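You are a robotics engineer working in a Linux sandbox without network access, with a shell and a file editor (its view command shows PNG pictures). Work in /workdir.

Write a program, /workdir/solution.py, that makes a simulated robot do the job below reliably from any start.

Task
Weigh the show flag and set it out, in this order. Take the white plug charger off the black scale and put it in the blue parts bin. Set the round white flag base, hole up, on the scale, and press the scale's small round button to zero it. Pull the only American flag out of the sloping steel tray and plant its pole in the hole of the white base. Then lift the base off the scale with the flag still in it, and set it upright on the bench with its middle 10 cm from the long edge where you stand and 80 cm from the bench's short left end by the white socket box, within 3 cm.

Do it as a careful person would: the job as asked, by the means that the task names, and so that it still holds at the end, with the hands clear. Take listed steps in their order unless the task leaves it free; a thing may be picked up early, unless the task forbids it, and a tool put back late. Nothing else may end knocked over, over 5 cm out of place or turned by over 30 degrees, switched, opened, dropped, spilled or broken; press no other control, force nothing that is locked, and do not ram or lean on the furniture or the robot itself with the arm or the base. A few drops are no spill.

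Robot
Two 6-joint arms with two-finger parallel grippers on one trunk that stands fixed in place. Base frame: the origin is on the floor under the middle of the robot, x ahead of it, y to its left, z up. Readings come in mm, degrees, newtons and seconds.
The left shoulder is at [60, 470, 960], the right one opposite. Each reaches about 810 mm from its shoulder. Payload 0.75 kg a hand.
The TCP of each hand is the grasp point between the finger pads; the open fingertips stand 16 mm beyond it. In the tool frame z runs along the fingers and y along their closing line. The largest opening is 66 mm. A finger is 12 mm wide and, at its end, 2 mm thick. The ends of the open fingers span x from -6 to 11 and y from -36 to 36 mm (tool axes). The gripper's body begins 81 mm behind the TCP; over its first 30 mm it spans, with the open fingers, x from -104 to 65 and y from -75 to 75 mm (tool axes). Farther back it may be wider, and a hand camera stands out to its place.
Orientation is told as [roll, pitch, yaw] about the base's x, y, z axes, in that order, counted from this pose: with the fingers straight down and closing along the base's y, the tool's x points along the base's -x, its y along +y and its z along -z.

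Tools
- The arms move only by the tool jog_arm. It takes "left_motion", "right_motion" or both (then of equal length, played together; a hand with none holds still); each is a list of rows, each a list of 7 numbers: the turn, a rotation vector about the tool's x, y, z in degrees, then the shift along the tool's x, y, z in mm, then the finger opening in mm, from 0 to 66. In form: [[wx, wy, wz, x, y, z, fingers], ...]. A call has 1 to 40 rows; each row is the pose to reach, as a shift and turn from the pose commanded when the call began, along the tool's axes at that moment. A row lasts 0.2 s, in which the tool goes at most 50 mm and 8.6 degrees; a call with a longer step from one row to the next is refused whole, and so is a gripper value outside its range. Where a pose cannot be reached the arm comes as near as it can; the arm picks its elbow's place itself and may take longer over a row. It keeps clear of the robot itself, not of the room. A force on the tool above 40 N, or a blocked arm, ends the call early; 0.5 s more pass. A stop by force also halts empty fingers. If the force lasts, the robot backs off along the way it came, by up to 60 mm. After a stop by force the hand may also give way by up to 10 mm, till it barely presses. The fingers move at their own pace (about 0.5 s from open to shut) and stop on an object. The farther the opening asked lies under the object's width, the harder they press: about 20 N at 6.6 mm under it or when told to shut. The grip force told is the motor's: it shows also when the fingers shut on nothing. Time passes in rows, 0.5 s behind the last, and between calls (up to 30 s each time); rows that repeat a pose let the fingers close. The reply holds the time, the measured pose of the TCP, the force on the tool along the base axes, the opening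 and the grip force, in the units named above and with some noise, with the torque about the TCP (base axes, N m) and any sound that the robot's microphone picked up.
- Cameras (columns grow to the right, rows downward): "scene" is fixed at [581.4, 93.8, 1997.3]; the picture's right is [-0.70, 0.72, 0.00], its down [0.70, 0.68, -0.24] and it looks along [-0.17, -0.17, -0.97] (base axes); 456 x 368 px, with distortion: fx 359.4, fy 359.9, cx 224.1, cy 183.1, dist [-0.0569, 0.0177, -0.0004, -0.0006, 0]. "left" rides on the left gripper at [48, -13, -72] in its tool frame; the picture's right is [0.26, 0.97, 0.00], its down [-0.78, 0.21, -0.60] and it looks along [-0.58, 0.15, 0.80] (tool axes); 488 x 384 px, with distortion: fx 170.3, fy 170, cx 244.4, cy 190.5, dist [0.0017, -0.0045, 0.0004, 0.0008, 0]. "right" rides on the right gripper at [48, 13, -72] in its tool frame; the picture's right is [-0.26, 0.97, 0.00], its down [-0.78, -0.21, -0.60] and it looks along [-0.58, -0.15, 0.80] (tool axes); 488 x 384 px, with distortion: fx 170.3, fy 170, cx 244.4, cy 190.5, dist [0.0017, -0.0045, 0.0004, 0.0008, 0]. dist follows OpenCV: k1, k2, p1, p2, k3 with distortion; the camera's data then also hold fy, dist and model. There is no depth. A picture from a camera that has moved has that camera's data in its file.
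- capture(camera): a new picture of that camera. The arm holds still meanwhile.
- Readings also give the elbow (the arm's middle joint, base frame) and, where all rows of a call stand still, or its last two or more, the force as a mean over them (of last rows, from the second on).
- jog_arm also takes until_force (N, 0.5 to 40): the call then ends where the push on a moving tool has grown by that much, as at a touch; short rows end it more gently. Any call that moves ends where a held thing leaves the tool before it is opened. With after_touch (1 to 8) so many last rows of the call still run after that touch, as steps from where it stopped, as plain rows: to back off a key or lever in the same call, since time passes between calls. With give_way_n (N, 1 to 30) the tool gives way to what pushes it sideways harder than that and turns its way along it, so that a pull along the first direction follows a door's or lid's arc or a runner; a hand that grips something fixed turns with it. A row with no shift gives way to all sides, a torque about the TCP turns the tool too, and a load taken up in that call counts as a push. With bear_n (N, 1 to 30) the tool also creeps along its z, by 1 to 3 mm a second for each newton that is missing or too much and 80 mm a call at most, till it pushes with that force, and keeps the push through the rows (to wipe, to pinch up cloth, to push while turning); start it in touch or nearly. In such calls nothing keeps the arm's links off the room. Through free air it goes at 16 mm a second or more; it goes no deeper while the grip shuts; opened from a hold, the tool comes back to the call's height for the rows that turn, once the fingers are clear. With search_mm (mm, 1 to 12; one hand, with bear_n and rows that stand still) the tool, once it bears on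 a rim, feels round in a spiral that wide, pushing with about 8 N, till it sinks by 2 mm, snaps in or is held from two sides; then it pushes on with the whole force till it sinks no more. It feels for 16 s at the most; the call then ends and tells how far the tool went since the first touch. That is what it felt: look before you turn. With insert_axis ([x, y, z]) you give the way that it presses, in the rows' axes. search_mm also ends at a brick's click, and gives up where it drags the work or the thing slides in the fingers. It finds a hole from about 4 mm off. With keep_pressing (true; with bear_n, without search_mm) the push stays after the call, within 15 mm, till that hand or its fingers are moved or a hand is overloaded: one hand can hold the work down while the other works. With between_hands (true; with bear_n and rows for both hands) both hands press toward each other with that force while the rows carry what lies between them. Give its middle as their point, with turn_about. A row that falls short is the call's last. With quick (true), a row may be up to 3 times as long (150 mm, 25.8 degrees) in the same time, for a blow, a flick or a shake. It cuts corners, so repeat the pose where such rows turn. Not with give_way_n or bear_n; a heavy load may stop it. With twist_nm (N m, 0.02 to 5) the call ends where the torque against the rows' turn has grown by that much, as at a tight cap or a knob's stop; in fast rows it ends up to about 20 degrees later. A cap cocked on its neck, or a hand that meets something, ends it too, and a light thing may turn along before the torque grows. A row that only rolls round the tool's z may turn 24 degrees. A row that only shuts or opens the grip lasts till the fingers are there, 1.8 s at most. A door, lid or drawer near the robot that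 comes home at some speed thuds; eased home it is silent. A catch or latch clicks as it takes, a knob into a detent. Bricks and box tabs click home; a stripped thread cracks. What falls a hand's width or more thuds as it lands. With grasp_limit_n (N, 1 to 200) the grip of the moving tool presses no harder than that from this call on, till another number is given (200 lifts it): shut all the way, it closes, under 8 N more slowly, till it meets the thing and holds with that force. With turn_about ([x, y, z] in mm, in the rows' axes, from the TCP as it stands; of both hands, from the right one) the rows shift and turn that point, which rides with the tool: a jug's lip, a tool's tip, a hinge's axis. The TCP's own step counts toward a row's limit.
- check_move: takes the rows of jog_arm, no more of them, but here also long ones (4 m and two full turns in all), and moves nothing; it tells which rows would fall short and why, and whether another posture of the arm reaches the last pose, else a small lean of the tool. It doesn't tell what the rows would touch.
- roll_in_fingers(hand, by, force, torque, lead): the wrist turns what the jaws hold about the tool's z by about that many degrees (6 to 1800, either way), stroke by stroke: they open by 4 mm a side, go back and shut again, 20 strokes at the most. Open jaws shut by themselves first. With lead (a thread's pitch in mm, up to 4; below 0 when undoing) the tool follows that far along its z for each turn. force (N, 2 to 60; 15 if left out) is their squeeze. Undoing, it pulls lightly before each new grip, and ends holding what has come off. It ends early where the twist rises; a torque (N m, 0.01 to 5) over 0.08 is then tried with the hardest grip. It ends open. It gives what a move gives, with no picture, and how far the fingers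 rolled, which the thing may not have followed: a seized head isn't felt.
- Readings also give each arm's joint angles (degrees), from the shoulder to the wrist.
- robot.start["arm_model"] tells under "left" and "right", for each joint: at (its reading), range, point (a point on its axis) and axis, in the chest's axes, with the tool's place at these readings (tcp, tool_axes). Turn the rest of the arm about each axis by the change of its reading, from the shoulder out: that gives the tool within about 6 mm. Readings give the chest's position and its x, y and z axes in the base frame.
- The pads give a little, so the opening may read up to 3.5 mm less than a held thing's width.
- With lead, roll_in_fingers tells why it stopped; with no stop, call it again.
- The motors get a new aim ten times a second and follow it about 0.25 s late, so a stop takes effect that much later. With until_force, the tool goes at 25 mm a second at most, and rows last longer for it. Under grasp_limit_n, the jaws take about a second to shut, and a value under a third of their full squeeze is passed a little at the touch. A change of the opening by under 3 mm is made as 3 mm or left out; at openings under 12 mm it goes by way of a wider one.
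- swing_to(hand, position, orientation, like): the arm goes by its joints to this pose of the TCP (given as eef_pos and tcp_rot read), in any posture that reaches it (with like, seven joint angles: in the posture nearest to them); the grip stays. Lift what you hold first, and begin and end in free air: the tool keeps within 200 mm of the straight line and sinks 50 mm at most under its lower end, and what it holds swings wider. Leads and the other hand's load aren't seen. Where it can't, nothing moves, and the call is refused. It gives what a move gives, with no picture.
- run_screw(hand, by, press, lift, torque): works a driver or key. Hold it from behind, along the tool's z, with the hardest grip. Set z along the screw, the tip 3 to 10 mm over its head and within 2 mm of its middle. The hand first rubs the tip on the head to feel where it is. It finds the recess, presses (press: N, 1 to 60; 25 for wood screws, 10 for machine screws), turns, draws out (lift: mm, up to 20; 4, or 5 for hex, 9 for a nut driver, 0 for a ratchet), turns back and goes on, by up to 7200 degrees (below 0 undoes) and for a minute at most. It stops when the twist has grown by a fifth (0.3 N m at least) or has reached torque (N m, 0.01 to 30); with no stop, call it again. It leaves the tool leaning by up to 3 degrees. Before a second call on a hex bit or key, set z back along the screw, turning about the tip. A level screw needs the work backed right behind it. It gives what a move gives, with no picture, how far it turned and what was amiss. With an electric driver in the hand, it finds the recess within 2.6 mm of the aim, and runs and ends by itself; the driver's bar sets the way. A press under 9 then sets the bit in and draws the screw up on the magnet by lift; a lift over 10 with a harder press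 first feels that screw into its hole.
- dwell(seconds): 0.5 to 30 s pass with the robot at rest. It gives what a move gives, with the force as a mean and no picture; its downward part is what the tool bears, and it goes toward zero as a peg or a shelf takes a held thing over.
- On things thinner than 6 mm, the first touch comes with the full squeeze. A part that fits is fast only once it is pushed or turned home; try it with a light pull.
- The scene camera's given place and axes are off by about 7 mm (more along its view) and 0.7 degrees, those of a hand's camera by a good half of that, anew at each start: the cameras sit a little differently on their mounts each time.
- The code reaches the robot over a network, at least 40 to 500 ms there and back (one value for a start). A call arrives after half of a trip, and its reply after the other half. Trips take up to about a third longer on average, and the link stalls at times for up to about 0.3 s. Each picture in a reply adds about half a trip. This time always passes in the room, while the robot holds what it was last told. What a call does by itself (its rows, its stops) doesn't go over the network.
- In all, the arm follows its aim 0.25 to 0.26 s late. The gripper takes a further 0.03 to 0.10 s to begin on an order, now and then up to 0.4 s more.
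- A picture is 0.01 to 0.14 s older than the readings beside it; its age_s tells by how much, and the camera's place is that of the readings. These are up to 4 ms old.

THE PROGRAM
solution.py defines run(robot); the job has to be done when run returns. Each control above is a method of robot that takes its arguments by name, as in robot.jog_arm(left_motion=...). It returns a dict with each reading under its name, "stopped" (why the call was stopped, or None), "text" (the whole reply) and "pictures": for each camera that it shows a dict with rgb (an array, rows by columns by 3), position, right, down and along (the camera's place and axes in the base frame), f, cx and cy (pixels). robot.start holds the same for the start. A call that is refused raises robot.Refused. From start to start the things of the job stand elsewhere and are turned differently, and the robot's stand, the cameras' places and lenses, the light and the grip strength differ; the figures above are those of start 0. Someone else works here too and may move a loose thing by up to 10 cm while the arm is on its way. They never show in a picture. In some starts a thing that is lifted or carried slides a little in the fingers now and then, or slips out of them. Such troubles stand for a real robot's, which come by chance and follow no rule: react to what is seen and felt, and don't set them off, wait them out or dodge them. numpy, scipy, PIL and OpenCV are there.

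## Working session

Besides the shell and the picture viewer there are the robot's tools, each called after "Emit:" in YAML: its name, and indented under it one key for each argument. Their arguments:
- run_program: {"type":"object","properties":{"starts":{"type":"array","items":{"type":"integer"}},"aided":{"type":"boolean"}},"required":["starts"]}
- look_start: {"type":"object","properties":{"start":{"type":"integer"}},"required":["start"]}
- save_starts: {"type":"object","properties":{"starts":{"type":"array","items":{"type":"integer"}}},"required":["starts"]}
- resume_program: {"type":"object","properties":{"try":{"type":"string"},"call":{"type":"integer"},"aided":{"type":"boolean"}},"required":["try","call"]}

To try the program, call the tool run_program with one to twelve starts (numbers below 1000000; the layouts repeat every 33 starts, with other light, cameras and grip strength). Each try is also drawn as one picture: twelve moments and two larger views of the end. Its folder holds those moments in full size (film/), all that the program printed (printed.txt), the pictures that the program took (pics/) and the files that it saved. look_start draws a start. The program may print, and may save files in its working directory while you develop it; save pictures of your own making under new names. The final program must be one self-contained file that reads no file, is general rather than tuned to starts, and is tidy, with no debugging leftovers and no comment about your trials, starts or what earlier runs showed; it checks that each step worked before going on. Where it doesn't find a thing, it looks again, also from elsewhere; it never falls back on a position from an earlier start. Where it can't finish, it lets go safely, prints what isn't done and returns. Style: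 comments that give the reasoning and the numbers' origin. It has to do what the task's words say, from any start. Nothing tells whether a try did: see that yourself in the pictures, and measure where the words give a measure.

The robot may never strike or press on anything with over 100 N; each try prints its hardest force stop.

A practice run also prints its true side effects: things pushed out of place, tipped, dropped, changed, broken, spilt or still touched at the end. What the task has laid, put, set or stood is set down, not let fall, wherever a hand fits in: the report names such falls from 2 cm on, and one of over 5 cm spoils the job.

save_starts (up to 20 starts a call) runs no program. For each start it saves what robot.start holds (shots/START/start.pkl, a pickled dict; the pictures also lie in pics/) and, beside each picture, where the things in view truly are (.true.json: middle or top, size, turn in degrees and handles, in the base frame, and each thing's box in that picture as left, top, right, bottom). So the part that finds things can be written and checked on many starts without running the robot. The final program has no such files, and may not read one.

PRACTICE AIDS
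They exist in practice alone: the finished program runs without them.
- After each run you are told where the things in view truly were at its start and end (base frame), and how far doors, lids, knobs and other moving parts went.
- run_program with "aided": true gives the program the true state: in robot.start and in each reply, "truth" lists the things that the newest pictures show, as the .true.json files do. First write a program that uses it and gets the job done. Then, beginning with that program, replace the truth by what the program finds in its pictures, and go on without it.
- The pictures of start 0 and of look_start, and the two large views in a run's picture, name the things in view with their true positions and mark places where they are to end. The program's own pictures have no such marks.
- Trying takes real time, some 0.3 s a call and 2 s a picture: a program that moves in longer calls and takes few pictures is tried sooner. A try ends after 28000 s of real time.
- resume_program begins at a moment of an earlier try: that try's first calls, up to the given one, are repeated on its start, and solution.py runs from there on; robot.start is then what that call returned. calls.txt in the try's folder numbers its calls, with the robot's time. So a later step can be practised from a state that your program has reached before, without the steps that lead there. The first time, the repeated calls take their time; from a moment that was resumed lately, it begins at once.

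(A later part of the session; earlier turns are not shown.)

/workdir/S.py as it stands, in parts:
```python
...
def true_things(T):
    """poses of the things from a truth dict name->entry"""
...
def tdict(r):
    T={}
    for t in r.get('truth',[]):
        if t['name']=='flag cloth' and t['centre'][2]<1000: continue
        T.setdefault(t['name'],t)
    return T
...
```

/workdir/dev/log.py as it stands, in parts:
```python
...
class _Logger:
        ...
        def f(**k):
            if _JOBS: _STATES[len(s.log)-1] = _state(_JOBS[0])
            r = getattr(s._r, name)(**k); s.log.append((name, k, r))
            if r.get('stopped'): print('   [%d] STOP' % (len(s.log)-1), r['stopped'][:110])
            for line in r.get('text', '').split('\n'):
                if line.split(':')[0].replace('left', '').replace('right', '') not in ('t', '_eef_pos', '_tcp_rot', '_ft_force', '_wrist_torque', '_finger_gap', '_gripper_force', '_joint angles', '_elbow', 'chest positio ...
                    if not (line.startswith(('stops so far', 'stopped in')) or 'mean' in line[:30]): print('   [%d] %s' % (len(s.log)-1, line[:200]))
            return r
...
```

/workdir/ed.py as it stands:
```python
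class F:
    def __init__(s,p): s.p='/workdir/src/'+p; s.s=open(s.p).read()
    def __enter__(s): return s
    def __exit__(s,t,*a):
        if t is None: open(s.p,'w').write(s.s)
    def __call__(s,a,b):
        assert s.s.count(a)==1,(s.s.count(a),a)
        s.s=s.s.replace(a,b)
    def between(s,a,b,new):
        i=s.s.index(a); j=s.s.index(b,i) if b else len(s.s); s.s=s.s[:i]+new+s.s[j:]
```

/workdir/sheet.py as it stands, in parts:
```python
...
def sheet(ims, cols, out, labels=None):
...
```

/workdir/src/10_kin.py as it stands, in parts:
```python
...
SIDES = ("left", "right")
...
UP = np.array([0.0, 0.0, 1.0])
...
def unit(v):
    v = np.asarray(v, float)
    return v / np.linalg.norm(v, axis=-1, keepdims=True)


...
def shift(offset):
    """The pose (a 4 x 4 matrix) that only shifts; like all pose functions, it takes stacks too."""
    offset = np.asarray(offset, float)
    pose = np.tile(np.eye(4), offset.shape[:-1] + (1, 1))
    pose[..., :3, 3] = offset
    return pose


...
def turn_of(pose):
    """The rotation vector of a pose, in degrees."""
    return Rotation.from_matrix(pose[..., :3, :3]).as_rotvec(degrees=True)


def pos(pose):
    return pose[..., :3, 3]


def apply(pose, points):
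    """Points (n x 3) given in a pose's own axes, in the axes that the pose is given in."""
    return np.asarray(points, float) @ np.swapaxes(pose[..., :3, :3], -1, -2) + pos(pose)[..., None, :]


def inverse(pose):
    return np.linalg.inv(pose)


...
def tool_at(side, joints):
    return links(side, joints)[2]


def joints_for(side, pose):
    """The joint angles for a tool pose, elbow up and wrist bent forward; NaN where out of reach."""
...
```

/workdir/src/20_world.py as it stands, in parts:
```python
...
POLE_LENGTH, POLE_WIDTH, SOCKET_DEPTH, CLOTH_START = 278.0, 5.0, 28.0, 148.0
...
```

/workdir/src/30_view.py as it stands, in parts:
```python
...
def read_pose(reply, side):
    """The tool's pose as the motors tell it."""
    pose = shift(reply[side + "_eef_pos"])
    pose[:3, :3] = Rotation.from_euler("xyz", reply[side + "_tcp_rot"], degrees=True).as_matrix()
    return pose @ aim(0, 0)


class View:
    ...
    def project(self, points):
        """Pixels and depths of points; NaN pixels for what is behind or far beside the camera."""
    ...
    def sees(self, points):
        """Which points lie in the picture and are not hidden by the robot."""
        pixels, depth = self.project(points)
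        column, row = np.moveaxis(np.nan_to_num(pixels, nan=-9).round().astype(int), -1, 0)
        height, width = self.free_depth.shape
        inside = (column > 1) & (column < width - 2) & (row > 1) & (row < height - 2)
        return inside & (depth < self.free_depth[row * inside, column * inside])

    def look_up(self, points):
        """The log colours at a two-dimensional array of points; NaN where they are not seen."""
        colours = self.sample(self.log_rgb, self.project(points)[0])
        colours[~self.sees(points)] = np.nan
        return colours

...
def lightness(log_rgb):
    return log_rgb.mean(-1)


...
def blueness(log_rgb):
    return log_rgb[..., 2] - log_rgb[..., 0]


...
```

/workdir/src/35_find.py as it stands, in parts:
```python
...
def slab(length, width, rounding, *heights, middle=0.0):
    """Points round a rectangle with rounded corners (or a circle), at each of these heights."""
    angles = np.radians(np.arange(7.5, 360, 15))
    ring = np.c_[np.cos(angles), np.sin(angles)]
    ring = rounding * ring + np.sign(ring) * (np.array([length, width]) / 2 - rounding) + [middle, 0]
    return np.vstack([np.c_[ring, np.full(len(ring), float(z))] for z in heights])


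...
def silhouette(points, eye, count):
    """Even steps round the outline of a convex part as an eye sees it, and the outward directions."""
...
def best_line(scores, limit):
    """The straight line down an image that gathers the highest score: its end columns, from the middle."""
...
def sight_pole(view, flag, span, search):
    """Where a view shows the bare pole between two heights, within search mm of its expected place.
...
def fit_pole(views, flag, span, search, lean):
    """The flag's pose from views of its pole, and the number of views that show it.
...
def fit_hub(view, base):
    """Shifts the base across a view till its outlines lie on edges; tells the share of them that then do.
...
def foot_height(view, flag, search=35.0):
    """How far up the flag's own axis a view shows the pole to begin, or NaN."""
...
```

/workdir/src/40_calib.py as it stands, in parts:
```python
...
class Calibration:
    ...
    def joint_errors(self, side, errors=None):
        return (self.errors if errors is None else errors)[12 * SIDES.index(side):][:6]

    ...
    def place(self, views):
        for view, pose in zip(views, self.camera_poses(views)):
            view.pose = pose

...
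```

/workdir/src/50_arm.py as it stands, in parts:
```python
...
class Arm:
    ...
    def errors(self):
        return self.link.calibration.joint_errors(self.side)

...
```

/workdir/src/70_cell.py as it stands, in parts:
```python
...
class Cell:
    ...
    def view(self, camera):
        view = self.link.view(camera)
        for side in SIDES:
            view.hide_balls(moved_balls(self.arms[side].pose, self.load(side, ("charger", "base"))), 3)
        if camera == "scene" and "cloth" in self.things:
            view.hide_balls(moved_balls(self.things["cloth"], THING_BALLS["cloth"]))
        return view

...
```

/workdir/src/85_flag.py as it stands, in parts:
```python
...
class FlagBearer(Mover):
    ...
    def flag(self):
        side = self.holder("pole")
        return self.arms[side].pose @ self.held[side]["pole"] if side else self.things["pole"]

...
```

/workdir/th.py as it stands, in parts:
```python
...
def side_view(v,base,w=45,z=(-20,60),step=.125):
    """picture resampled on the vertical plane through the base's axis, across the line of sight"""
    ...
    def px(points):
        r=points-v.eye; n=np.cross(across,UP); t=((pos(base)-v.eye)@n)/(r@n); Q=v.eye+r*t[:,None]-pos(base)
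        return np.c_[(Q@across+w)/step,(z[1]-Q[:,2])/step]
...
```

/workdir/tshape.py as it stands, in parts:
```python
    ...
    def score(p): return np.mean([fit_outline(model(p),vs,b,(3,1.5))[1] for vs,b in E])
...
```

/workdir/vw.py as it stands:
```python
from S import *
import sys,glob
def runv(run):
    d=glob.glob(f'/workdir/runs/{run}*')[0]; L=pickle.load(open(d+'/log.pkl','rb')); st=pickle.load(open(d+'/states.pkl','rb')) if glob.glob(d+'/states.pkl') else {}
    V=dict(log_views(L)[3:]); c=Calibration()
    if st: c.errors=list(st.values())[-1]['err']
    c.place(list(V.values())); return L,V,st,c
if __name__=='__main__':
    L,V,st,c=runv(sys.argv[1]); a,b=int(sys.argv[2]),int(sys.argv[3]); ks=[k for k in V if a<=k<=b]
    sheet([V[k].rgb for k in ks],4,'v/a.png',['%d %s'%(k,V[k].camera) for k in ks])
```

```bash
cd /workdir && export OMP_NUM_THREADS=1 && grep -v "STOP\|Trying" runs/023_start0/printed.txt | head -30; grep STOP runs/023_start0/printed.txt | cut -c1-40 | head -8; cat > tpl.py <<'E'
from vw import *
ims=[];lab=[]
for run in ('023_start0','023_start3','023_start9','023_start13'):
    L,V,st,c=runv(run); n=[i for i in st if isinstance(i,int) and st[i].get('held',{}).get('right',{}).get('pole') is not None][0]
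    S=st[n]['extra']['socket']; axis=S[:3,2]; start=S@inverse(st[n]['held']['right']['pole']); print(run,n,'axis',axis,'socket',pos(S))
    for i in range(n-2,n+(24 if run.endswith('t0') else 10)):
        nm,k,r=L[i]
        if nm=='capture':
            T=tdict(r); print(i,'capture',T.get('small american flag',{}).get('centre'))
            if k['camera']=='right' and len(ims)<8: ims.append(V[i].rgb); lab.append(run[4:]+' %d'%i)
            continue
        J=joints_for('right',read_pose(r,'right'))+c.joint_errors('right'); d=pos(tool_at('right',J))-pos(start)
        print(i,nm[:3],'along %.1f'%(d@axis),(d-(d@axis)*axis).round(1),'J3 %.0f'%J[2],r['right_ft_force'],r['right_finger_gap'],'STOP' if r['stopped'] else '')
sheet(ims,3,'v/a.png',lab)
E
python tpl.py
```

```text
== [66] survey
white 2021
== [86] charger_to_bin
   look_for base
== [121] base_to_scale
   [129] heard: click
zero 0.92226046
== [134] zero_scale
   pull -0.1 1
   pull 2.6 2
   pull 2.8 0
   pull 8.7 1
   pull 9.5 0
   pull 12.9 1
   pull 13.0 2
   pull 13.1 0
   pull 20.6 1
   pull 20.9 2
   pull 20.9 0
   pull 28.5 1
   pull 28.6 2
   pull 28.8 0

  File "solution.py", line 1135, in glide
    self.follow(leg, speed, learn)
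    ~~~~~~~~~~~^^^^^^^^^^^^^^^^^^^
  File "solution.py", line 1095, in follow
    return self._play(leg, speed / slowing, learn)
           ~~~~~~~~~~^^^^^^^^^^^^^^^^^^^^^^^^^^^^^
  File "solution.py", line 1124, in _play
   [97] STOP stopped in row 12 (left han
   [154] STOP stopped in row 3 (right ha
   [156] STOP stopped in row 6 (right ha
   [158] STOP stopped in row 11 (right h
   [172] STOP stopped in row 5 (right ha
   [175] STOP stopped in row 4 (right ha
   [177] STOP stopped in row 7 (right ha
   [179] STOP stopped in row 17 (right h
023_start0 148 axis [ 0.02 -0.31  0.95] socket [ 535.   -246.13  946.55]
146 jog along 0.6 [-0.3  1.4  0.5] J3 56 [23.2, 19.6, 7.2] 29.9 
147 jog along -0.2 [-0.6 -0.6 -0.2] J3 57 [23.2, 17.7, 4.8] 29.9 
148 jog along 0.0 [-0. -0. -0.] J3 57 [13.6, 10.6, -0.3] 1.6 
149 jog along -0.1 [0.2 0.1 0. ] J3 57 [9.7, 7.6, 1.3] 1.6 
150 jog along 2.6 [0.  0.6 0.2] J3 56 [-7.2, -6.5, -20.1] 1.6 
151 jog along 2.8 [-0.1  0.7  0.2] J3 56 [8.7, 6.3, -15.5] 1.6 
152 jog along 8.7 [0.2 1.3 0.4] J3 55 [-10.1, -5.9, -20.6] 1.6 
153 jog along 8.9 [0.2 1.3 0.4] J3 55 [5.8, 5.2, -13.8] 1.6 
154 jog along 8.8 [0.2 1.1 0.4] J3 55 [7.0, 7.2, 2.6] 1.6 STOP
155 swi along 8.8 [0.2 1.2 0.4] J3 55 [-4.6, -2.6, -5.8] 1.6 
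156 jog along 9.0 [0.2 1.1 0.4] J3 55 [9.5, 7.6, 3.9] 1.6 STOP
157 swi along 9.0 [0.2 1.2 0.4] J3 55 [-5.3, -3.8, -4.2] 1.6 
158 jog along 9.5 [-0.1  1.   0.3] J3 56 [10.6, 7.8, 4.3] 1.6 STOP
159 jog along 9.5 [-0.1  1.   0.3] J3 56 [8.3, 7.9, 5.3] 1.6 
160 capture [539.0, -280.0, 1083.0]
161 swi along 9.5 [-0.1  1.   0.3] J3 56 [10.8, 7.4, 4.4] 1.6 
162 jog along 9.5 [-0.2  1.   0.3] J3 56 [9.7, 7.3, 4.1] 1.6 
163 jog along 12.9 [0.1 1.4 0.4] J3 55 [-0.8, 1.6, -14.0] 1.6 
164 jog along 13.0 [0.1 1.4 0.5] J3 55 [2.6, 2.9, -14.2] 1.6 
165 jog along 13.1 [0.2 1.4 0.4] J3 55 [12.1, 10.7, -10.7] 1.6 
166 jog along 20.6 [-0.1  2.   0.7] J3 53 [-11.5, -7.2, -22.0] 1.6 
167 jog along 20.9 [-0.1  2.1  0.7] J3 53 [2.7, 3.5, -15.0] 1.6 
168 jog along 20.9 [-0.1  2.   0.7] J3 53 [18.4, 15.6, -5.3] 1.6 
169 jog along 28.5 [0.4 2.7 0.9] J3 52 [-3.2, -0.1, -15.3] 1.6 
170 jog along 28.6 [0.1 2.7 0.9] J3 52 [25.1, 20.8, 2.2] 1.6 
171 jog along 28.8 [-0.4  2.4  0.8] J3 52 [14.0, 11.3, -9.1] 1.6 
023_start3 152 axis [-0.02 -0.23  0.97] socket [ 544.17 -340.4   946.91]
150 jog along 14.5 [-5.  20.5  4.7] J3 57 [-1.1, -1.7, 1.9] 29.7 
151 jog along 1.2 [0.2 0.7 0.2] J3 62 [20.3, 11.7, 4.0] 29.7 
152 jog along 0.0 [0. 0. 0.] J3 63 [22.3, 13.1, 3.8] 3.6 
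153 jog along 0.1 [-0.1  0.   0. ] J3 63 [-2.8, -1.5, -1.0] 3.6 
154 jog along 6.4 [-1.   0.7  0.2] J3 62 [0.2, 0.1, -8.2] 3.6 
155 jog along 13.9 [-0.7  0.4  0.1] J3 61 [0.0, -0.8, -9.2] 3.6 
156 jog along 20.7 [-0.7  0.2  0. ] J3 60 [-0.2, -0.8, -8.7] 3.6 
157 jog along 25.8 [-0.7  0.7  0.2] J3 59 [-10.1, -5.6, -6.9] 3.6 
158 jog along 32.3 [-0.6  1.   0.2] J3 58 [0.7, 0.3, -8.0] 3.6 
159 jog along 64.9 [-0.2  0.4  0.1] J3 53 [-4.8, -1.5, -9.0] 3.6 
160 capture [536.0, -394.0, 1145.0]
161 jog along 65.4 [-0.2  0.5  0.1] J3 53 [-3.7, -1.7, -8.0] 3.6 
023_start9 137 axis [-0.01 -0.23  0.97] socket [ 537.99 -643.9   946.45]
135 jog along -2.9 [-0.6  0.9  0.2] J3 74 [0.5, 2.0, 5.5] 29.7 
136 jog along -0.3 [-0.4  0.   0. ] J3 74 [-20.2, 2.7, -3.5] 29.7 
137 jog along -0.0 [ 0. -0.  0.] J3 73 [-9.3, 1.5, -0.5] 3.3 
138 jog along 0.6 [0.1 0.3 0.1] J3 73 [-13.1, 0.6, -7.1] 3.3 
139 jog along 7.5 [1.1 0.4 0.1] J3 72 [-0.6, -0.6, -9.5] 3.3 
140 jog along 15.2 [1.1 0.3 0.1] J3 71 [0.3, 0.7, -8.6] 3.3 
141 jog along 23.5 [0.9 0.8 0.2] J3 70 [-0.6, 0.6, -8.9] 3.3 
142 jog along 32.7 [1.  0.5 0.1] J3 68 [2.3, 0.8, -8.8] 3.3 
143 jog along 63.3 [0.8 0.4 0.1] J3 63 [-10.6, 1.3, -8.9] 3.3 
144 capture [538.0, -693.0, 1144.0]
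145 jog along 62.3 [1.8 1.1 0.3] J3 69 [3.5, -1.5, 6.0] 3.3 
146 jog along 31.8 [ 45.3 159.5  38. ] J3 101 [-15.4, 3.2, -5.4] 3.3 
023_start13 170 axis [-0.02 -0.22  0.97] socket [ 485.61 -699.26  945.78]
168 jog along 15.0 [ 4.3 19.6  4.6] J3 75 [-5.7, -0.3, -7.0] 30.1 
169 jog along 0.6 [0.2 0.6 0.1] J3 78 [1.9, 1.7, 5.6] 30.1 
170 jog along 0.0 [ 0. -0. -0.] J3 78 [4.8, 0.4, 7.2] 3.5 
171 jog along 0.0 [ 0.1 -0.   0. ] J3 78 [2.9, -1.2, 0.4] 3.5 
172 jog along 3.4 [-0.  -0.1 -0. ] J3 78 [1.1, 1.3, -9.6] 3.5 
173 jog along 7.3 [-0.2  0.   0. ] J3 77 [0.5, 0.0, -9.2] 3.5 
174 jog along 12.4 [-0.2 -0.1 -0. ] J3 76 [0.2, 0.5, -8.1] 3.5 
175 jog along 17.9 [ 0.2 -0.2 -0.1] J3 75 [-1.8, 0.4, -8.9] 3.5 
176 jog along 22.0 [ 0.2 -0.7 -0.2] J3 75 [-1.2, 1.5, -7.6] 3.5 
177 jog along 25.5 [-0.1 -0.8 -0.2] J3 74 [-0.1, 1.0, -9.1] 3.5 
178 jog along 29.6 [-0.3 -0.8 -0.2] J3 74 [0.1, 0.6, -8.6] 3.5 
179 jog along 33.8 [ 0.  -0.8 -0.2] J3 73 [-0.3, -0.5, -8.7] 3.5 
```

View /workdir/v/a.png

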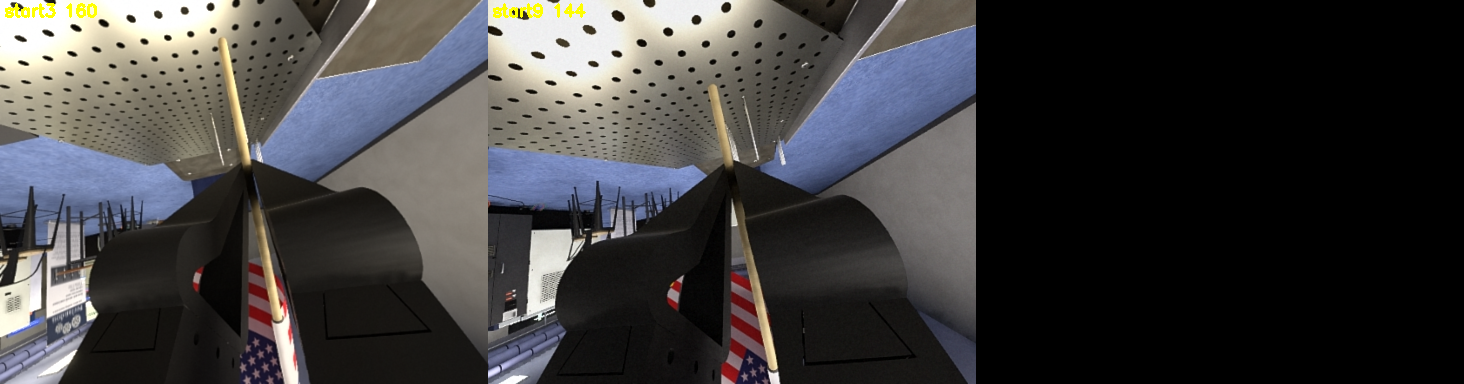

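```bash
cd /workdir && export OMP_NUM_THREADS=1 && cat > tpl2.py <<'E'
from vw import *
def pole_strip(v,flag,span=(-10,150),w=18,step=.25):
    a=unit(np.cross(flag[:3,2],pos(flag)-v.eye)); h,u=np.meshgrid(np.arange(span[1],span[0],-step),np.arange(-w,w,step),indexing='ij')
    P=pos(flag)+h[...,None]*flag[:3,2]+u[...,None]*a
    im=cv2.remap(v.rgb,np.nan_to_num(v.project(P)[0],nan=-9).astype(np.float32),None,cv2.INTER_CUBIC)
    im[::8,[int((w-2.5)/step),int((w+2.5)/step)]]=(0,255,0); im[~v.sees(P)[:,int(w/step)],:3]=(255,0,255)
    return im
if __name__=='__main__':
  ims=[];lab=[]
  for run in ('023_start0','023_start3','023_start9','023_start13'):
    L,V,st,c=runv(run); n=[i for i in st if isinstance(i,int) and st[i].get('held',{}).get('right',{}).get('pole') is not None][0]
    S=st[n]['extra']['socket']; S0=st['survey']['extra']['socket']; print(run,c.errors[12:24],pos(inverse(S0)@S),turn_of(inverse(S0)@S))
    for k in [k for k in V if k<n][-2:]:
        ims.append(pole_strip(V[k],S)); lab.append(k)
        print(k,V[k].eye,[None if (s:=sight_pole(V[k],F,(34,133),r)) is None else (apply(inverse(S),s[1]).round(1).tolist()) for F,r in ((S0,15),(S,3))])
  sheet(ims,8,'v/a.png',lab)
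E
python tpl2.py
```

```text
023_start0 [ 0.11 -0.33 -0.08  0.22  1.5  -2.47  0.06  0.04 -0.08  1.03  0.5  -5.51] [-3.24  3.43  0.15] [-4.96  1.68  0.01]
138 [ 316.87 -363.91 1190.31] [[[3.5, -0.7, 34.0], [2.4, -1.8, 133.3]], [[-0.1, -0.3, 34.0], [0.2, 0.5, 133.0]]]
142 [ 484.28 -135.82 1092.32] [[[-1.0, -5.7, 33.5], [-2.4, -14.6, 132.1]], [[0.0, -0.0, 34.0], [-0.0, 0.0, 133.0]]]
023_start3 [ 0.28 -0.19 -0.26  1.21 -1.08 -2.2   0.35 -0.23 -0.16 -2.56 -1.54  0.18] [-7.98  3.49  0.  ] [0.4  1.13 0.  ]
144 [ 309.47 -405.42 1184.85] [[[7.1, -3.6, 34.2], [5.3, -2.7, 133.1]], [[-0.0, -0.0, 34.0], [0.0, 0.0, 133.0]]]
148 [ 513.38 -235.82 1087.17] [[[-0.4, -0.5, 34.0], [-0.4, -0.5, 133.0]], [[0.2, -0.1, 34.0], [-0.5, 0.1, 133.0]]]
023_start9 [-0.08  0.07 -0.55  0.98  1.48 -2.63 -0.22  0.37  0.24 -0.86 -3.24  1.61] [-4.21  3.74  0.01] [ 0.28  0.82 -0.  ]
128 [ 313.65 -615.98 1061.79] [[[3.8, -3.5, 34.1], [2.8, -2.5, 133.1]], [[0.0, 0.0, 34.0], [-0.0, -0.0, 133.0]]]
133 [ 547.42 -530.04 1060.3 ] [[[-0.4, -0.7, 34.0], [-0.7, -1.0, 133.0]], [[-0.1, 0.0, 34.0], [0.1, -0.0, 133.0]]]
023_start13 [-0.17  0.46 -0.45  0.19  2.16 -0.03  0.4   0.15  0.12 -0.35 -1.85  0.25] [-2.45  6.12  0.  ] [ 0.46  0.76 -0.  ]
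162 [ 361.79 -635.31 1104.21] [[[2.3, -5.7, 34.1], [1.9, -4.6, 128.0]], [[0.0, 0.0, 34.0], [0.0, 0.0, 125.4]]]
165 [ 518.29 -588.46 1062.11] [[[-1.5, -2.3, 34.0], [-2.8, -1.5, 133.0]], [[0.2, -0.2, 34.0], [-0.5, 0.5, 133.0]]]
```

View /workdir/v/a.png

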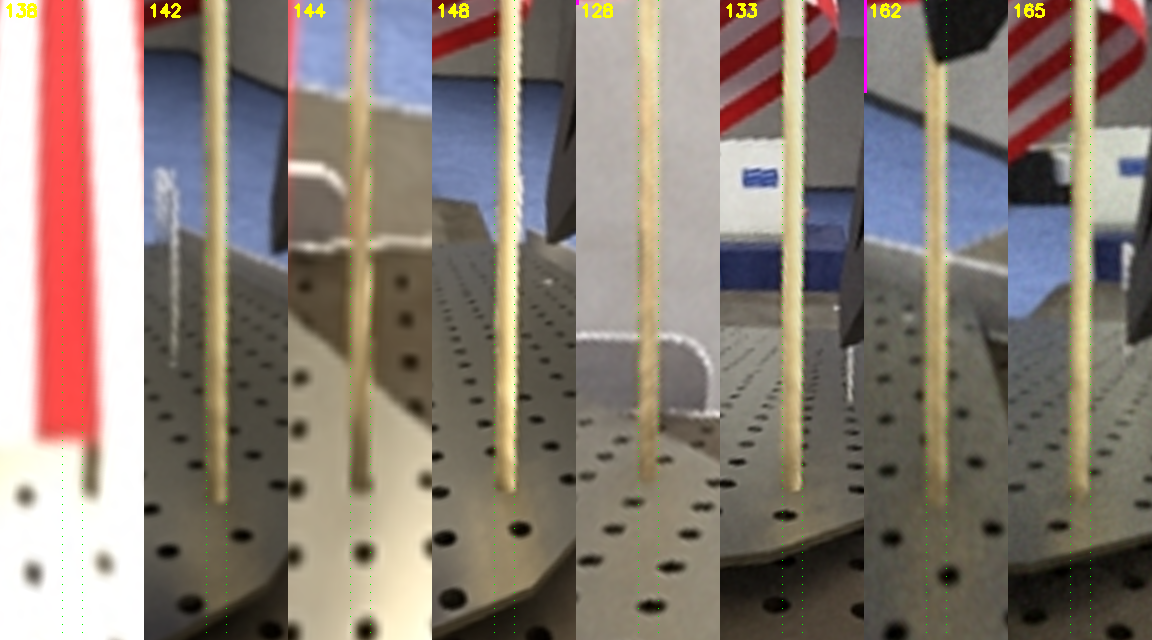

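```bash
cd /workdir && export OMP_NUM_THREADS=1 && cat > tsi2.py <<'E'
from tpl2 import *
def state_at(st,k): return st[max(j for j in st if isinstance(j,int) and j<k)]
def pose_at(L,c,k,side):
    r=[r for n,_,r in L[:k] if 'left_eef_pos' in r][-1]
    return tool_at(side,joints_for(side,read_pose(r,side))+c.joint_errors(side))
def holder(s): return next((h for h in SIDES if 'pole' in s['held'][h]),None)
def hub_best(v,base):
    across=unit(np.cross(UP,pos(base)-v.eye)); b,s=max((fit_hub(v,shift(a*across)@base) for a in (0,-5,5)),key=lambda f:f[1]); return '%.2f(%.1f,%.1f)'%(s,(pos(b)-pos(base))@across,b[2,3]-base[2,3])
if __name__=='__main__':
  for run in sys.argv[1:]:
    L,V,st,c=runv(run); n=0; ims=[];lab=[]
    for k in V:
        s=state_at(st,k); side=holder(s)
        if not side or V[k].camera!=side or k+1 not in V: continue
        flag=pose_at(L,c,k,side)@s['held'][side]['pole']; base=s['things']['base']; h=flag[2,3]-base[2,3]-32
        n+=1
        if n>14: break
        print(run,k,'foot %.0f'%h,[hub_best(V[j],base) for j in (k,k+1)],[sight_pole(V[j],flag,(max(-h,0)+5,133),8) is not None for j in (k,k+1)],'%.0f'%np.linalg.norm(V[k+1].eye-pos(base)))
E
python tsi2.py 023_start9 023_start13; python vw.py 023_start9 148 175
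```

```text
023_start9 158 foot 32 ['0.62(1.5,2.7)', '0.85(-3.4,3.9)'] [False, True] 246
023_start9 164 foot 32 ['0.68(5.8,5.1)', '0.72(-0.1,0.2)'] [False, False] 255
023_start9 170 foot 32 ['0.68(5.8,5.1)', '0.83(-2.3,0.8)'] [False, True] 310
023_start9 184 foot 11 ['0.58(8.0,1.1)', '0.71(-5.9,1.6)'] [True, True] 246
023_start9 191 foot 11 ['0.66(0.8,3.2)', '0.85(-2.2,4.6)'] [False, True] 239
023_start9 199 foot 12 ['0.70(-0.3,6.6)', '0.89(2.2,4.9)'] [False, True] 239
023_start9 206 foot 10 ['0.70(5.8,5.2)', '0.69(1.2,0.5)'] [False, True] 306
023_start9 213 foot 9 ['0.69(5.7,5.3)', '0.87(1.8,0.4)'] [False, True] 309
023_start9 228 foot 13 ['0.66(6.3,6.1)', '0.66(2.6,2.5)'] [False, True] 245
023_start9 236 foot 10 ['0.69(-0.1,5.1)', '0.86(0.5,4.7)'] [False, True] 239
023_start9 243 foot 9 ['0.69(5.6,5.4)', '0.87(1.3,0.5)'] [False, True] 307
023_start9 251 foot 9 ['0.70(5.1,5.5)', '0.80(-0.6,-1.6)'] [False, True] 310
023_start9 268 foot 14 ['0.72(5.8,5.4)', '0.68(1.3,2.5)'] [False, True] 246
023_start9 275 foot 15 ['0.73(5.8,5.3)', '0.91(1.3,0.4)'] [True, True] 306
023_start13 192 foot 13 ['0.75(0.2,-3.6)', '0.68(-0.8,-1.0)'] [True, True] 254
023_start13 203 foot 9 ['0.77(0.5,-1.9)', '0.75(0.9,-0.9)'] [True, True] 254
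023_start13 212 foot 9 ['0.77(1.7,-1.8)', '0.74(1.7,-1.7)'] [True, True] 254
023_start13 221 foot 9 ['0.74(0.4,-2.9)', '0.75(-0.3,-1.0)'] [False, True] 253
023_start13 228 foot 9 ['0.74(-1.5,-2.9)', '0.78(-1.5,0.3)'] [False, True] 308
023_start13 239 foot -23 ['0.63(0.1,-2.6)', '0.61(-0.3,-0.1)'] [False, True] 309
023_start13 243 foot 8 ['0.77(-1.9,-3.8)', '0.81(-2.7,-0.1)'] [True, True] 309
023_start13 251 foot 7 ['0.77(-1.2,-3.2)', '0.57(-1.0,0.4)'] [True, True] 314
023_start13 262 foot -23 ['0.61(0.6,-2.5)', '0.47(1.4,0.7)'] [False, True] 314
023_start13 266 foot 8 ['0.75(-1.1,-4.0)', '0.61(-2.1,-1.4)'] [True, True] 314
023_start13 274 foot 8 ['0.78(-1.5,-2.4)', '0.85(-1.9,-0.7)'] [True, False] 312
023_start13 291 foot 13 ['0.78(-1.6,-2.6)', '0.73(-0.3,0.3)'] [True, True] 254
023_start13 297 foot 13 ['0.73(-1.2,-2.7)', '0.83(-0.5,-0.4)'] [True, True] 307
023_start13 307 foot 10 ['0.80(0.4,-2.2)', '0.83(0.8,-1.2)'] [True, True] 308
```

View /workdir/v/a.png

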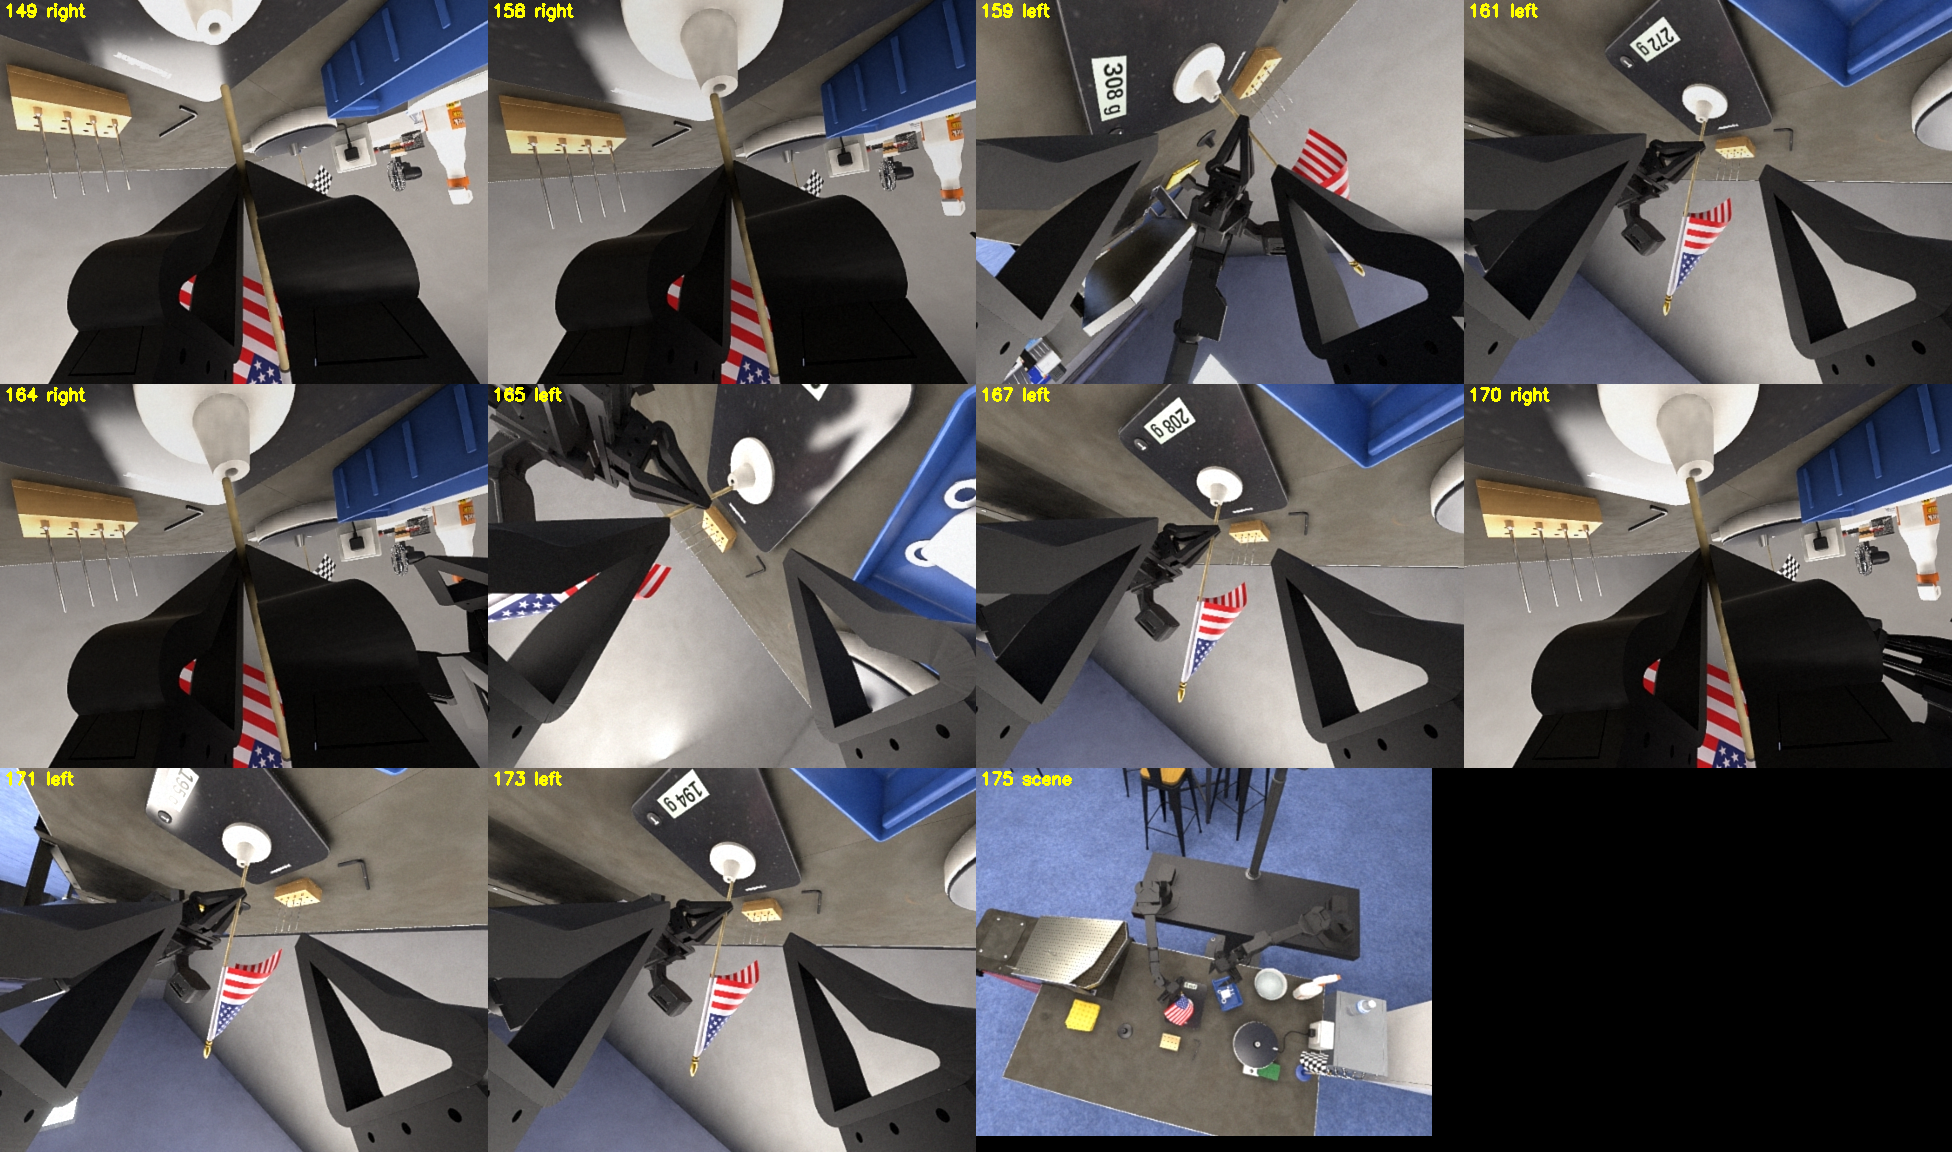

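```bash
cd /workdir && export OMP_NUM_THREADS=1 && cat > tsi.py <<'E'
from th import *
from tsi2 import state_at,pose_at,holder,hub_best
def sight_sheet(run,ks,out='v/a.png'):
    L,V,st,c=runv(run); ims=[];lab=[]
    for k0 in ks:
      s=st[min(j for j in st if isinstance(j,int) and j>=k0+1)]; side=holder(s)
      flag=pose_at(L,c,k0,side)@s['held'][side]['pole']; base=s['things']['base']
      for k in (k0,k0+1):
        v=V[k]; im,px=side_view(v,base,38,(-15,85),.25); print(k,hub_best(v,base),end=' ')
        a=unit(np.cross(UP,pos(base)-v.eye))
        for sg in (-1,1):
            for p in px(apply(flag,np.arange(0,140,6)[:,None]*UP)+sg*2.5*a): cv2.circle(im,p.round().astype(int).tolist(),1,(0,255,0),-1)
        b=max((fit_hub(v,shift(d*a)@base) for d in (0,-5,5)),key=lambda f:f[1])[0]
        for part in (slab(71,71,35.5,0,6),np.vstack([slab(26,26,13,7),slab(19,19,9.5,32)]),slab(6,6,3,32)):
            for p in px(silhouette(apply(b,part),v.eye,24)[0]): cv2.circle(im,p.round().astype(int).tolist(),1,(255,0,0),-1)
        ims.append(im); lab.append(k)
    sheet(ims,4,out,lab)
if __name__=='__main__': sight_sheet(sys.argv[1],[int(a) for a in sys.argv[2:]])
E
python - <<'E'
from tsi2 import *
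L,V,st,c=runv('023_start13')
for k in V:
    s=state_at(st,k); side=holder(s)
    if side and V[k].camera==side and k+1 in V and k>300:
        flag=pose_at(L,c,k,side)@s['held'][side]['pole']; print(k,'%.0f'%(flag[2,3]-840),end=' | ')
E
```

```text
307 11 | 313 10 | 328 12 | 338 10 | 349 -24 | 353 10 | 364 -25 | 368 10 | 381 10 | 387 10 | 405 18 | 413 19 | 420 19 | 438 12 | 444 12 | 452 12 | 472 18 | 480 18 | 487 18 | 
```

```bash
cd /workdir && export OMP_NUM_THREADS=1 && python tsi.py 023_start13 338 349 353 364 239 262
```

```text
338 0.76(0.0,-2.8) 339 0.73(-0.0,-0.8) 349 0.60(-0.0,-2.9) 350 0.76(-1.1,-0.8) 353 0.76(-0.0,-2.9) 354 0.75(0.0,-0.7) 364 0.60(0.8,-2.7) 365 0.71(-1.0,-1.2) 239 0.63(0.1,-2.6) 240 0.61(-0.3,-0.1) 262 0.61(0.6,-2.5) 263 0.47(1.4,0.7) 
```

View /workdir/v/a.png

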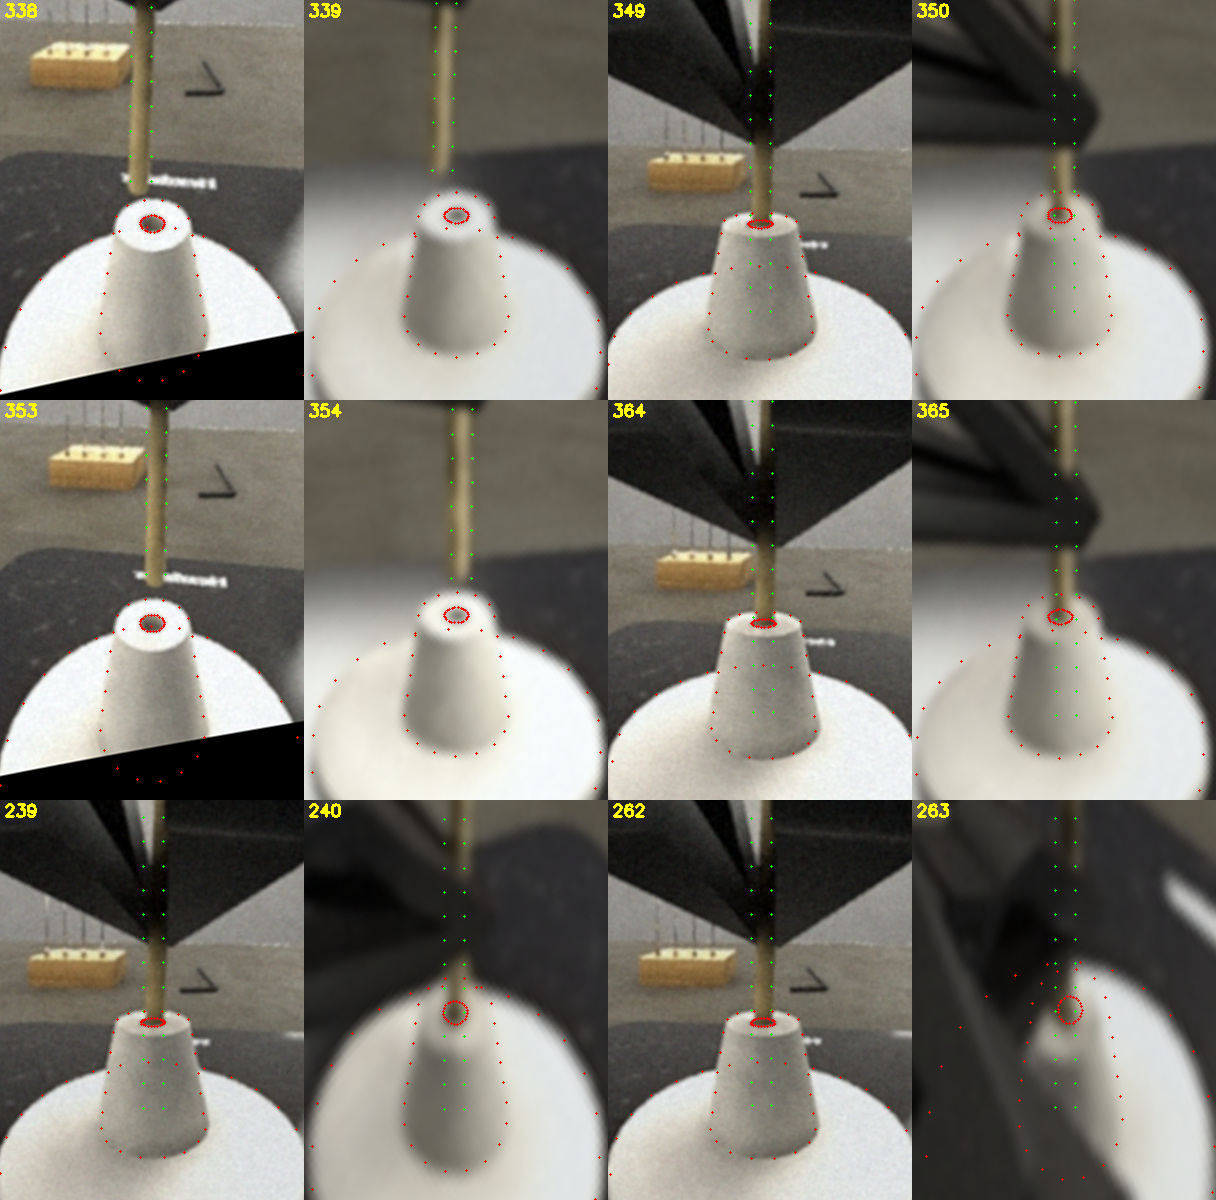

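```bash
cd /workdir && export OMP_NUM_THREADS=1 && python - <<'E'
from ed import F
with F('20_world.py') as r:
    r("278.0, 5.0, 28.0, 148.0","278.0, 4.6, 28.0, 148.0")
with F('30_view.py') as r:
    r('''def find_bench(''','''def yellowness(log_rgb):
    """High for the flag's wooden pole, but not for its red stripes."""
    return log_rgb[..., 1] - log_rgb[..., 2]


def find_bench(''')
with F('35_find.py') as r:
    r.between("def best_line","def fit_pole",'''def best_line(scores, shares, slant):
    """The straight line down an image that gathers the highest score, and that score.

    shares tells how far down each row lies, from 0 to 1. The line is given as each row's column,
    counted from the middle; from end to end it crosses slant columns at most.
    """
    limit = scores.shape[1] // 2
    ends = np.array([pair for pair in itertools.product(range(-limit, limit + 1), repeat=2)
                     if abs(pair[0] - pair[1]) <= slant])
    columns = ends[:, :1] * (1 - shares) + ends[:, 1:] * shares
    totals = np.nan_to_num(scores)[np.arange(len(scores)), np.round(columns).astype(int) + limit].mean(1)
    return columns[totals >= totals.max() - 0.02 * np.ptp(totals)].mean(0), totals.max()


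def pole_and_sides(view, points, across):
    """The colours at a two-dimensional array of points, and just beside a pole there on either side."""
    beside = POLE_WIDTH / 2 + 2 * np.linalg.norm(points - view.eye, axis=-1, keepdims=True) / view.focal[0]
    return [view.look_up(points + k * beside * across) for k in (0, -1, 1)]


def sight_pole(view, flag, span, search):
    """Where a view shows the bare pole between two heights, within search mm of its expected place.

    Returns the direction across the pole in that view and two points on it, or None.
    """
    heights = np.arange(*span, 2.0)
    heights = heights[view.sees(apply(flag, heights[:, None] * UP))]
    if len(heights) < 6:
        return None
    spine, shares = apply(flag, heights[:, None] * UP), (heights - heights[0]) / np.ptp(heights)
    across = unit(np.cross(flag[:3, 2], spine[0] - view.eye))

    def strip(step, limit):
        return spine[:, None] + np.arange(-limit, limit + 1)[:, None] * step * across

    # First by its colour, then finely by its two edges.
    middle, one, other = map(yellowness, pole_and_sides(view, strip(0.7, int(search / 0.7)), across))
    columns, share = best_line(np.clip((middle - np.maximum(one, other)) / 0.12, 0, 1), shares, 0.2 * np.ptp(heights))
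    if share < 0.45:
        return None
    spine = spine + 0.7 * columns[:, None] * across
    points, half_pixel = strip(0.08, 15), 0.6 * view.project(spine[0])[1] / view.focal[0] * across
    edges = [np.linalg.norm(view.look_up(points + rim + half_pixel) - view.look_up(points + rim - half_pixel), axis=-1)
             for rim in (POLE_WIDTH / 2 * across, -POLE_WIDTH / 2 * across)]
    columns, _ = best_line(sum(edge / (edge.max(1, keepdims=True) + 0.1) for edge in edges), shares, np.ptp(heights))
    return across, (spine + 0.08 * columns[:, None] * across)[[0, -1]]


''')
    r.between("def foot_height",None,'''def foot_height(view, flag):
    """How far up the flag's own axis a view shows the pole to begin, or NaN.

    From there on the colour is more like the pole's, as seen just above, than like that beside it.
    """
    heights = np.arange(-40, 30, 0.5)
    sight = unit(pos(flag) - view.eye)
    across = unit(np.cross(flag[:3, 2], sight))
    points = apply(flag, heights[:, None] * UP)[:, None] + np.outer([-0.8, 0, 0.8], across)
    middle, one, other = (np.stack([3 * yellowness(colours), blueness(colours), 0.7 * lightness(colours)], -1).mean(1)
                          for colours in pole_and_sides(view, points, across))
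    seen = np.flatnonzero(np.isfinite(middle + one + other).all(1))
    if len(seen) < 40:
        return np.nan
    unlike_pole = np.linalg.norm(middle - np.median(middle[seen[-24:]], 0), axis=1)
    unlike_sides = np.minimum(*(np.linalg.norm(middle - side, axis=1) for side in (one, other)))
    evidence = ((unlike_sides - unlike_pole) / (unlike_sides + unlike_pole + 0.1))[seen]
    start = int(np.argmax(np.cumsum(evidence[::-1])[::-1]))
    if start < 6 or evidence[start:].mean() < 0.2:
        return np.nan
    steepness = abs(sight @ flag[:3, 2])        # seen aslant, the round end seems to reach farther
    return heights[seen[start]] + 0.7 * POLE_WIDTH / 2 * steepness / np.sqrt(1 - steepness ** 2)


''')
E
cat > tft.py <<'E'
from tsi2 import *
ims=[];lab=[]
def cases(runs):
  for run in runs:
    L,V,st,c=runv(run); ref=None
    for k in V:
        if k-1 not in st and k-2 not in st: continue
        s=state_at(st,k); side=holder(s)
        if not side or V[k].camera!=side: continue
        if ref is None or ref[0]!=side: ref=side,st[min(j for j in st if isinstance(j,int) and holder(st[j])==side)]['held'][side]['pole']
        yield run,k,V[k],pose_at(L,c,k,side)@ref[1]
if __name__=='__main__':
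  last=None;n=0
  for run,k,v,flag in cases(sys.argv[1:]):
    if run!=last: print('\n',run,end=' '); last=run; n=0
    f2,cnt=fit_pole([v],flag,(15,133),8,3); h=foot_height(v,f2); print('%d:%d/%.1f'%(k,cnt,h),end=' '); n+=1
    if n<7 and len(ims)<22:
        im=pole_strip(v,f2,(-40,40),9,.25)
        if np.isfinite(h): im[int((40-h)/.25),::2]=(255,0,0)
        ims.append(im); lab.append(k)
  sheet(ims,11,'v/a.png',lab)
E
python tft.py 021_start9 023_start3 023_start9 023_start13
```

```text
 021_start9 23:1/1.5 34:1/2.5 37:1/2.5 40:1/2.5 
 023_start3 160:1/0.9 
 023_start9 144:1/2.0 149:1/2.5 158:1/7.0 164:1/7.0 170:1/7.0 178:1/7.0 184:1/7.0 191:1/6.5 199:1/6.5 206:1/6.5 213:1/6.5 221:1/6.5 228:1/6.5 236:1/5.0 243:1/6.5 251:1/6.5 260:1/6.5 268:1/6.0 275:1/6.0 283:1/6.0 292:1/7.0 299:1/6.0 306:1/6.5 314:1/6.0 323:1/7.0 329:1/6.0 336:1/6.0 344:1/6.5 
 023_start13 181:1/-2.5 186:1/-2.5 192:1/-3.0 203:1/-2.5 212:1/-3.0 221:1/-3.5 228:1/-3.0 239:1/22.5 243:1/-3.5 251:1/-3.5 262:1/22.0 266:1/-3.5 274:1/-3.0 285:1/-3.0 291:1/-3.0 297:1/-3.0 307:1/-3.5 313:1/-4.0 322:1/-3.5 328:1/-3.0 338:1/-3.5 349:1/22.0 353:1/-4.0 364:1/22.5 368:1/-4.0 381:1/-4.0 387:1/-4.0 396:1/-3.0 405:1/3.0 413:1/2.5 420:1/3.0 429:1/3.0 438:1/3.0 444:1/3.5 452:1/3.0 463:1/3.0 472:1/2.5 480:1/3.0 487:1/3.0 
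```

View /workdir/v/a.png

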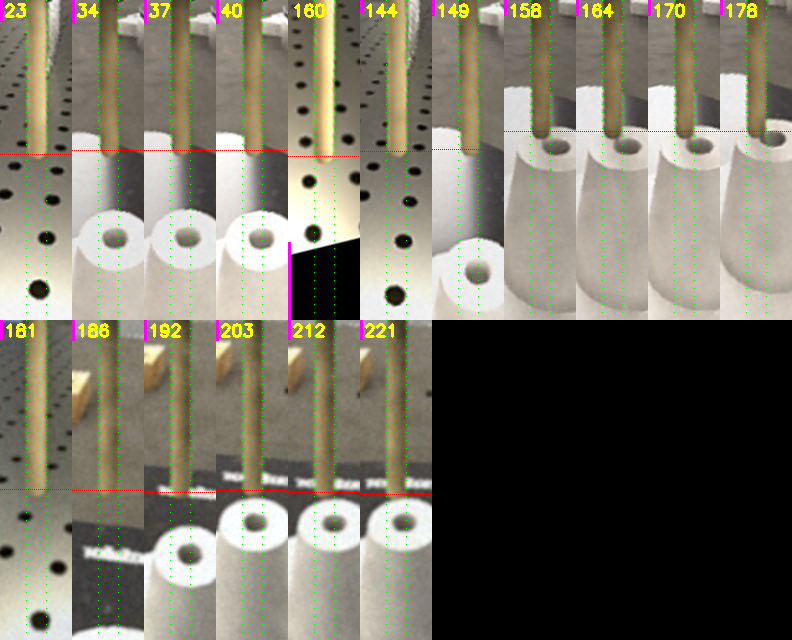

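```bash
cd /workdir && export OMP_NUM_THREADS=1 && python - <<'E'
from vw import *
for run in ('019_start0','019_start2','019_start3','019_start9','023_start0','023_start3','023_start9','023_start13'):
    L,V,st,c=runv(run); s=st['survey']; T=true_things(tdict(L[0][2])); b=pos(s['bench'])-pos(T['bench'])
    print(run,'bench err',b[:2],'things rel. bench err',{n:(pos(s['things'][n])-pos(T[n])-b)[:2].round(1).tolist() for n in ('scale','base','bin','charger') if n in T})
E
```

```text
019_start0 bench err [-7.5  4. ] things rel. bench err {'scale': [2.0, -1.8], 'base': [1.9, -2.1], 'bin': [2.2, -0.3], 'charger': [1.9, -2.8]}
019_start2 bench err [-2.   1.5] things rel. bench err {'scale': [1.6, -3.5], 'base': [0.7, -3.5], 'bin': [2.4, -2.9], 'charger': [1.6, -4.5]}
019_start3 bench err [-3.5  8.5] things rel. bench err {'scale': [1.2, -1.8], 'base': [5.1, -0.9], 'bin': [-1.9, -0.6], 'charger': [0.9, -2.5]}
019_start9 bench err [-7.5  6. ] things rel. bench err {'scale': [3.7, -2.1], 'base': [4.1, -2.6], 'bin': [1.7, -1.4], 'charger': [3.2, -3.3]}
023_start0 bench err [-8.5  4. ] things rel. bench err {'scale': [2.7, -1.0], 'base': [2.4, -1.5], 'bin': [1.6, -0.1], 'charger': [2.2, -2.7]}
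023_start3 bench err [-3.5  7.5] things rel. bench err {'scale': [0.7, -0.4], 'base': [4.5, 0.6], 'bin': [-1.9, 0.7], 'charger': [0.6, -1.5]}
023_start9 bench err [-6.5  6. ] things rel. bench err {'scale': [2.7, -1.4], 'base': [3.3, -2.3], 'bin': [0.4, -1.5], 'charger': [2.2, -3.1]}
023_start13 bench err [-8.5  3.5] things rel. bench err {'scale': [2.5, -4.3], 'base': [2.0, -4.9], 'bin': [4.4, -2.3], 'charger': [2.2, -4.9]}
```

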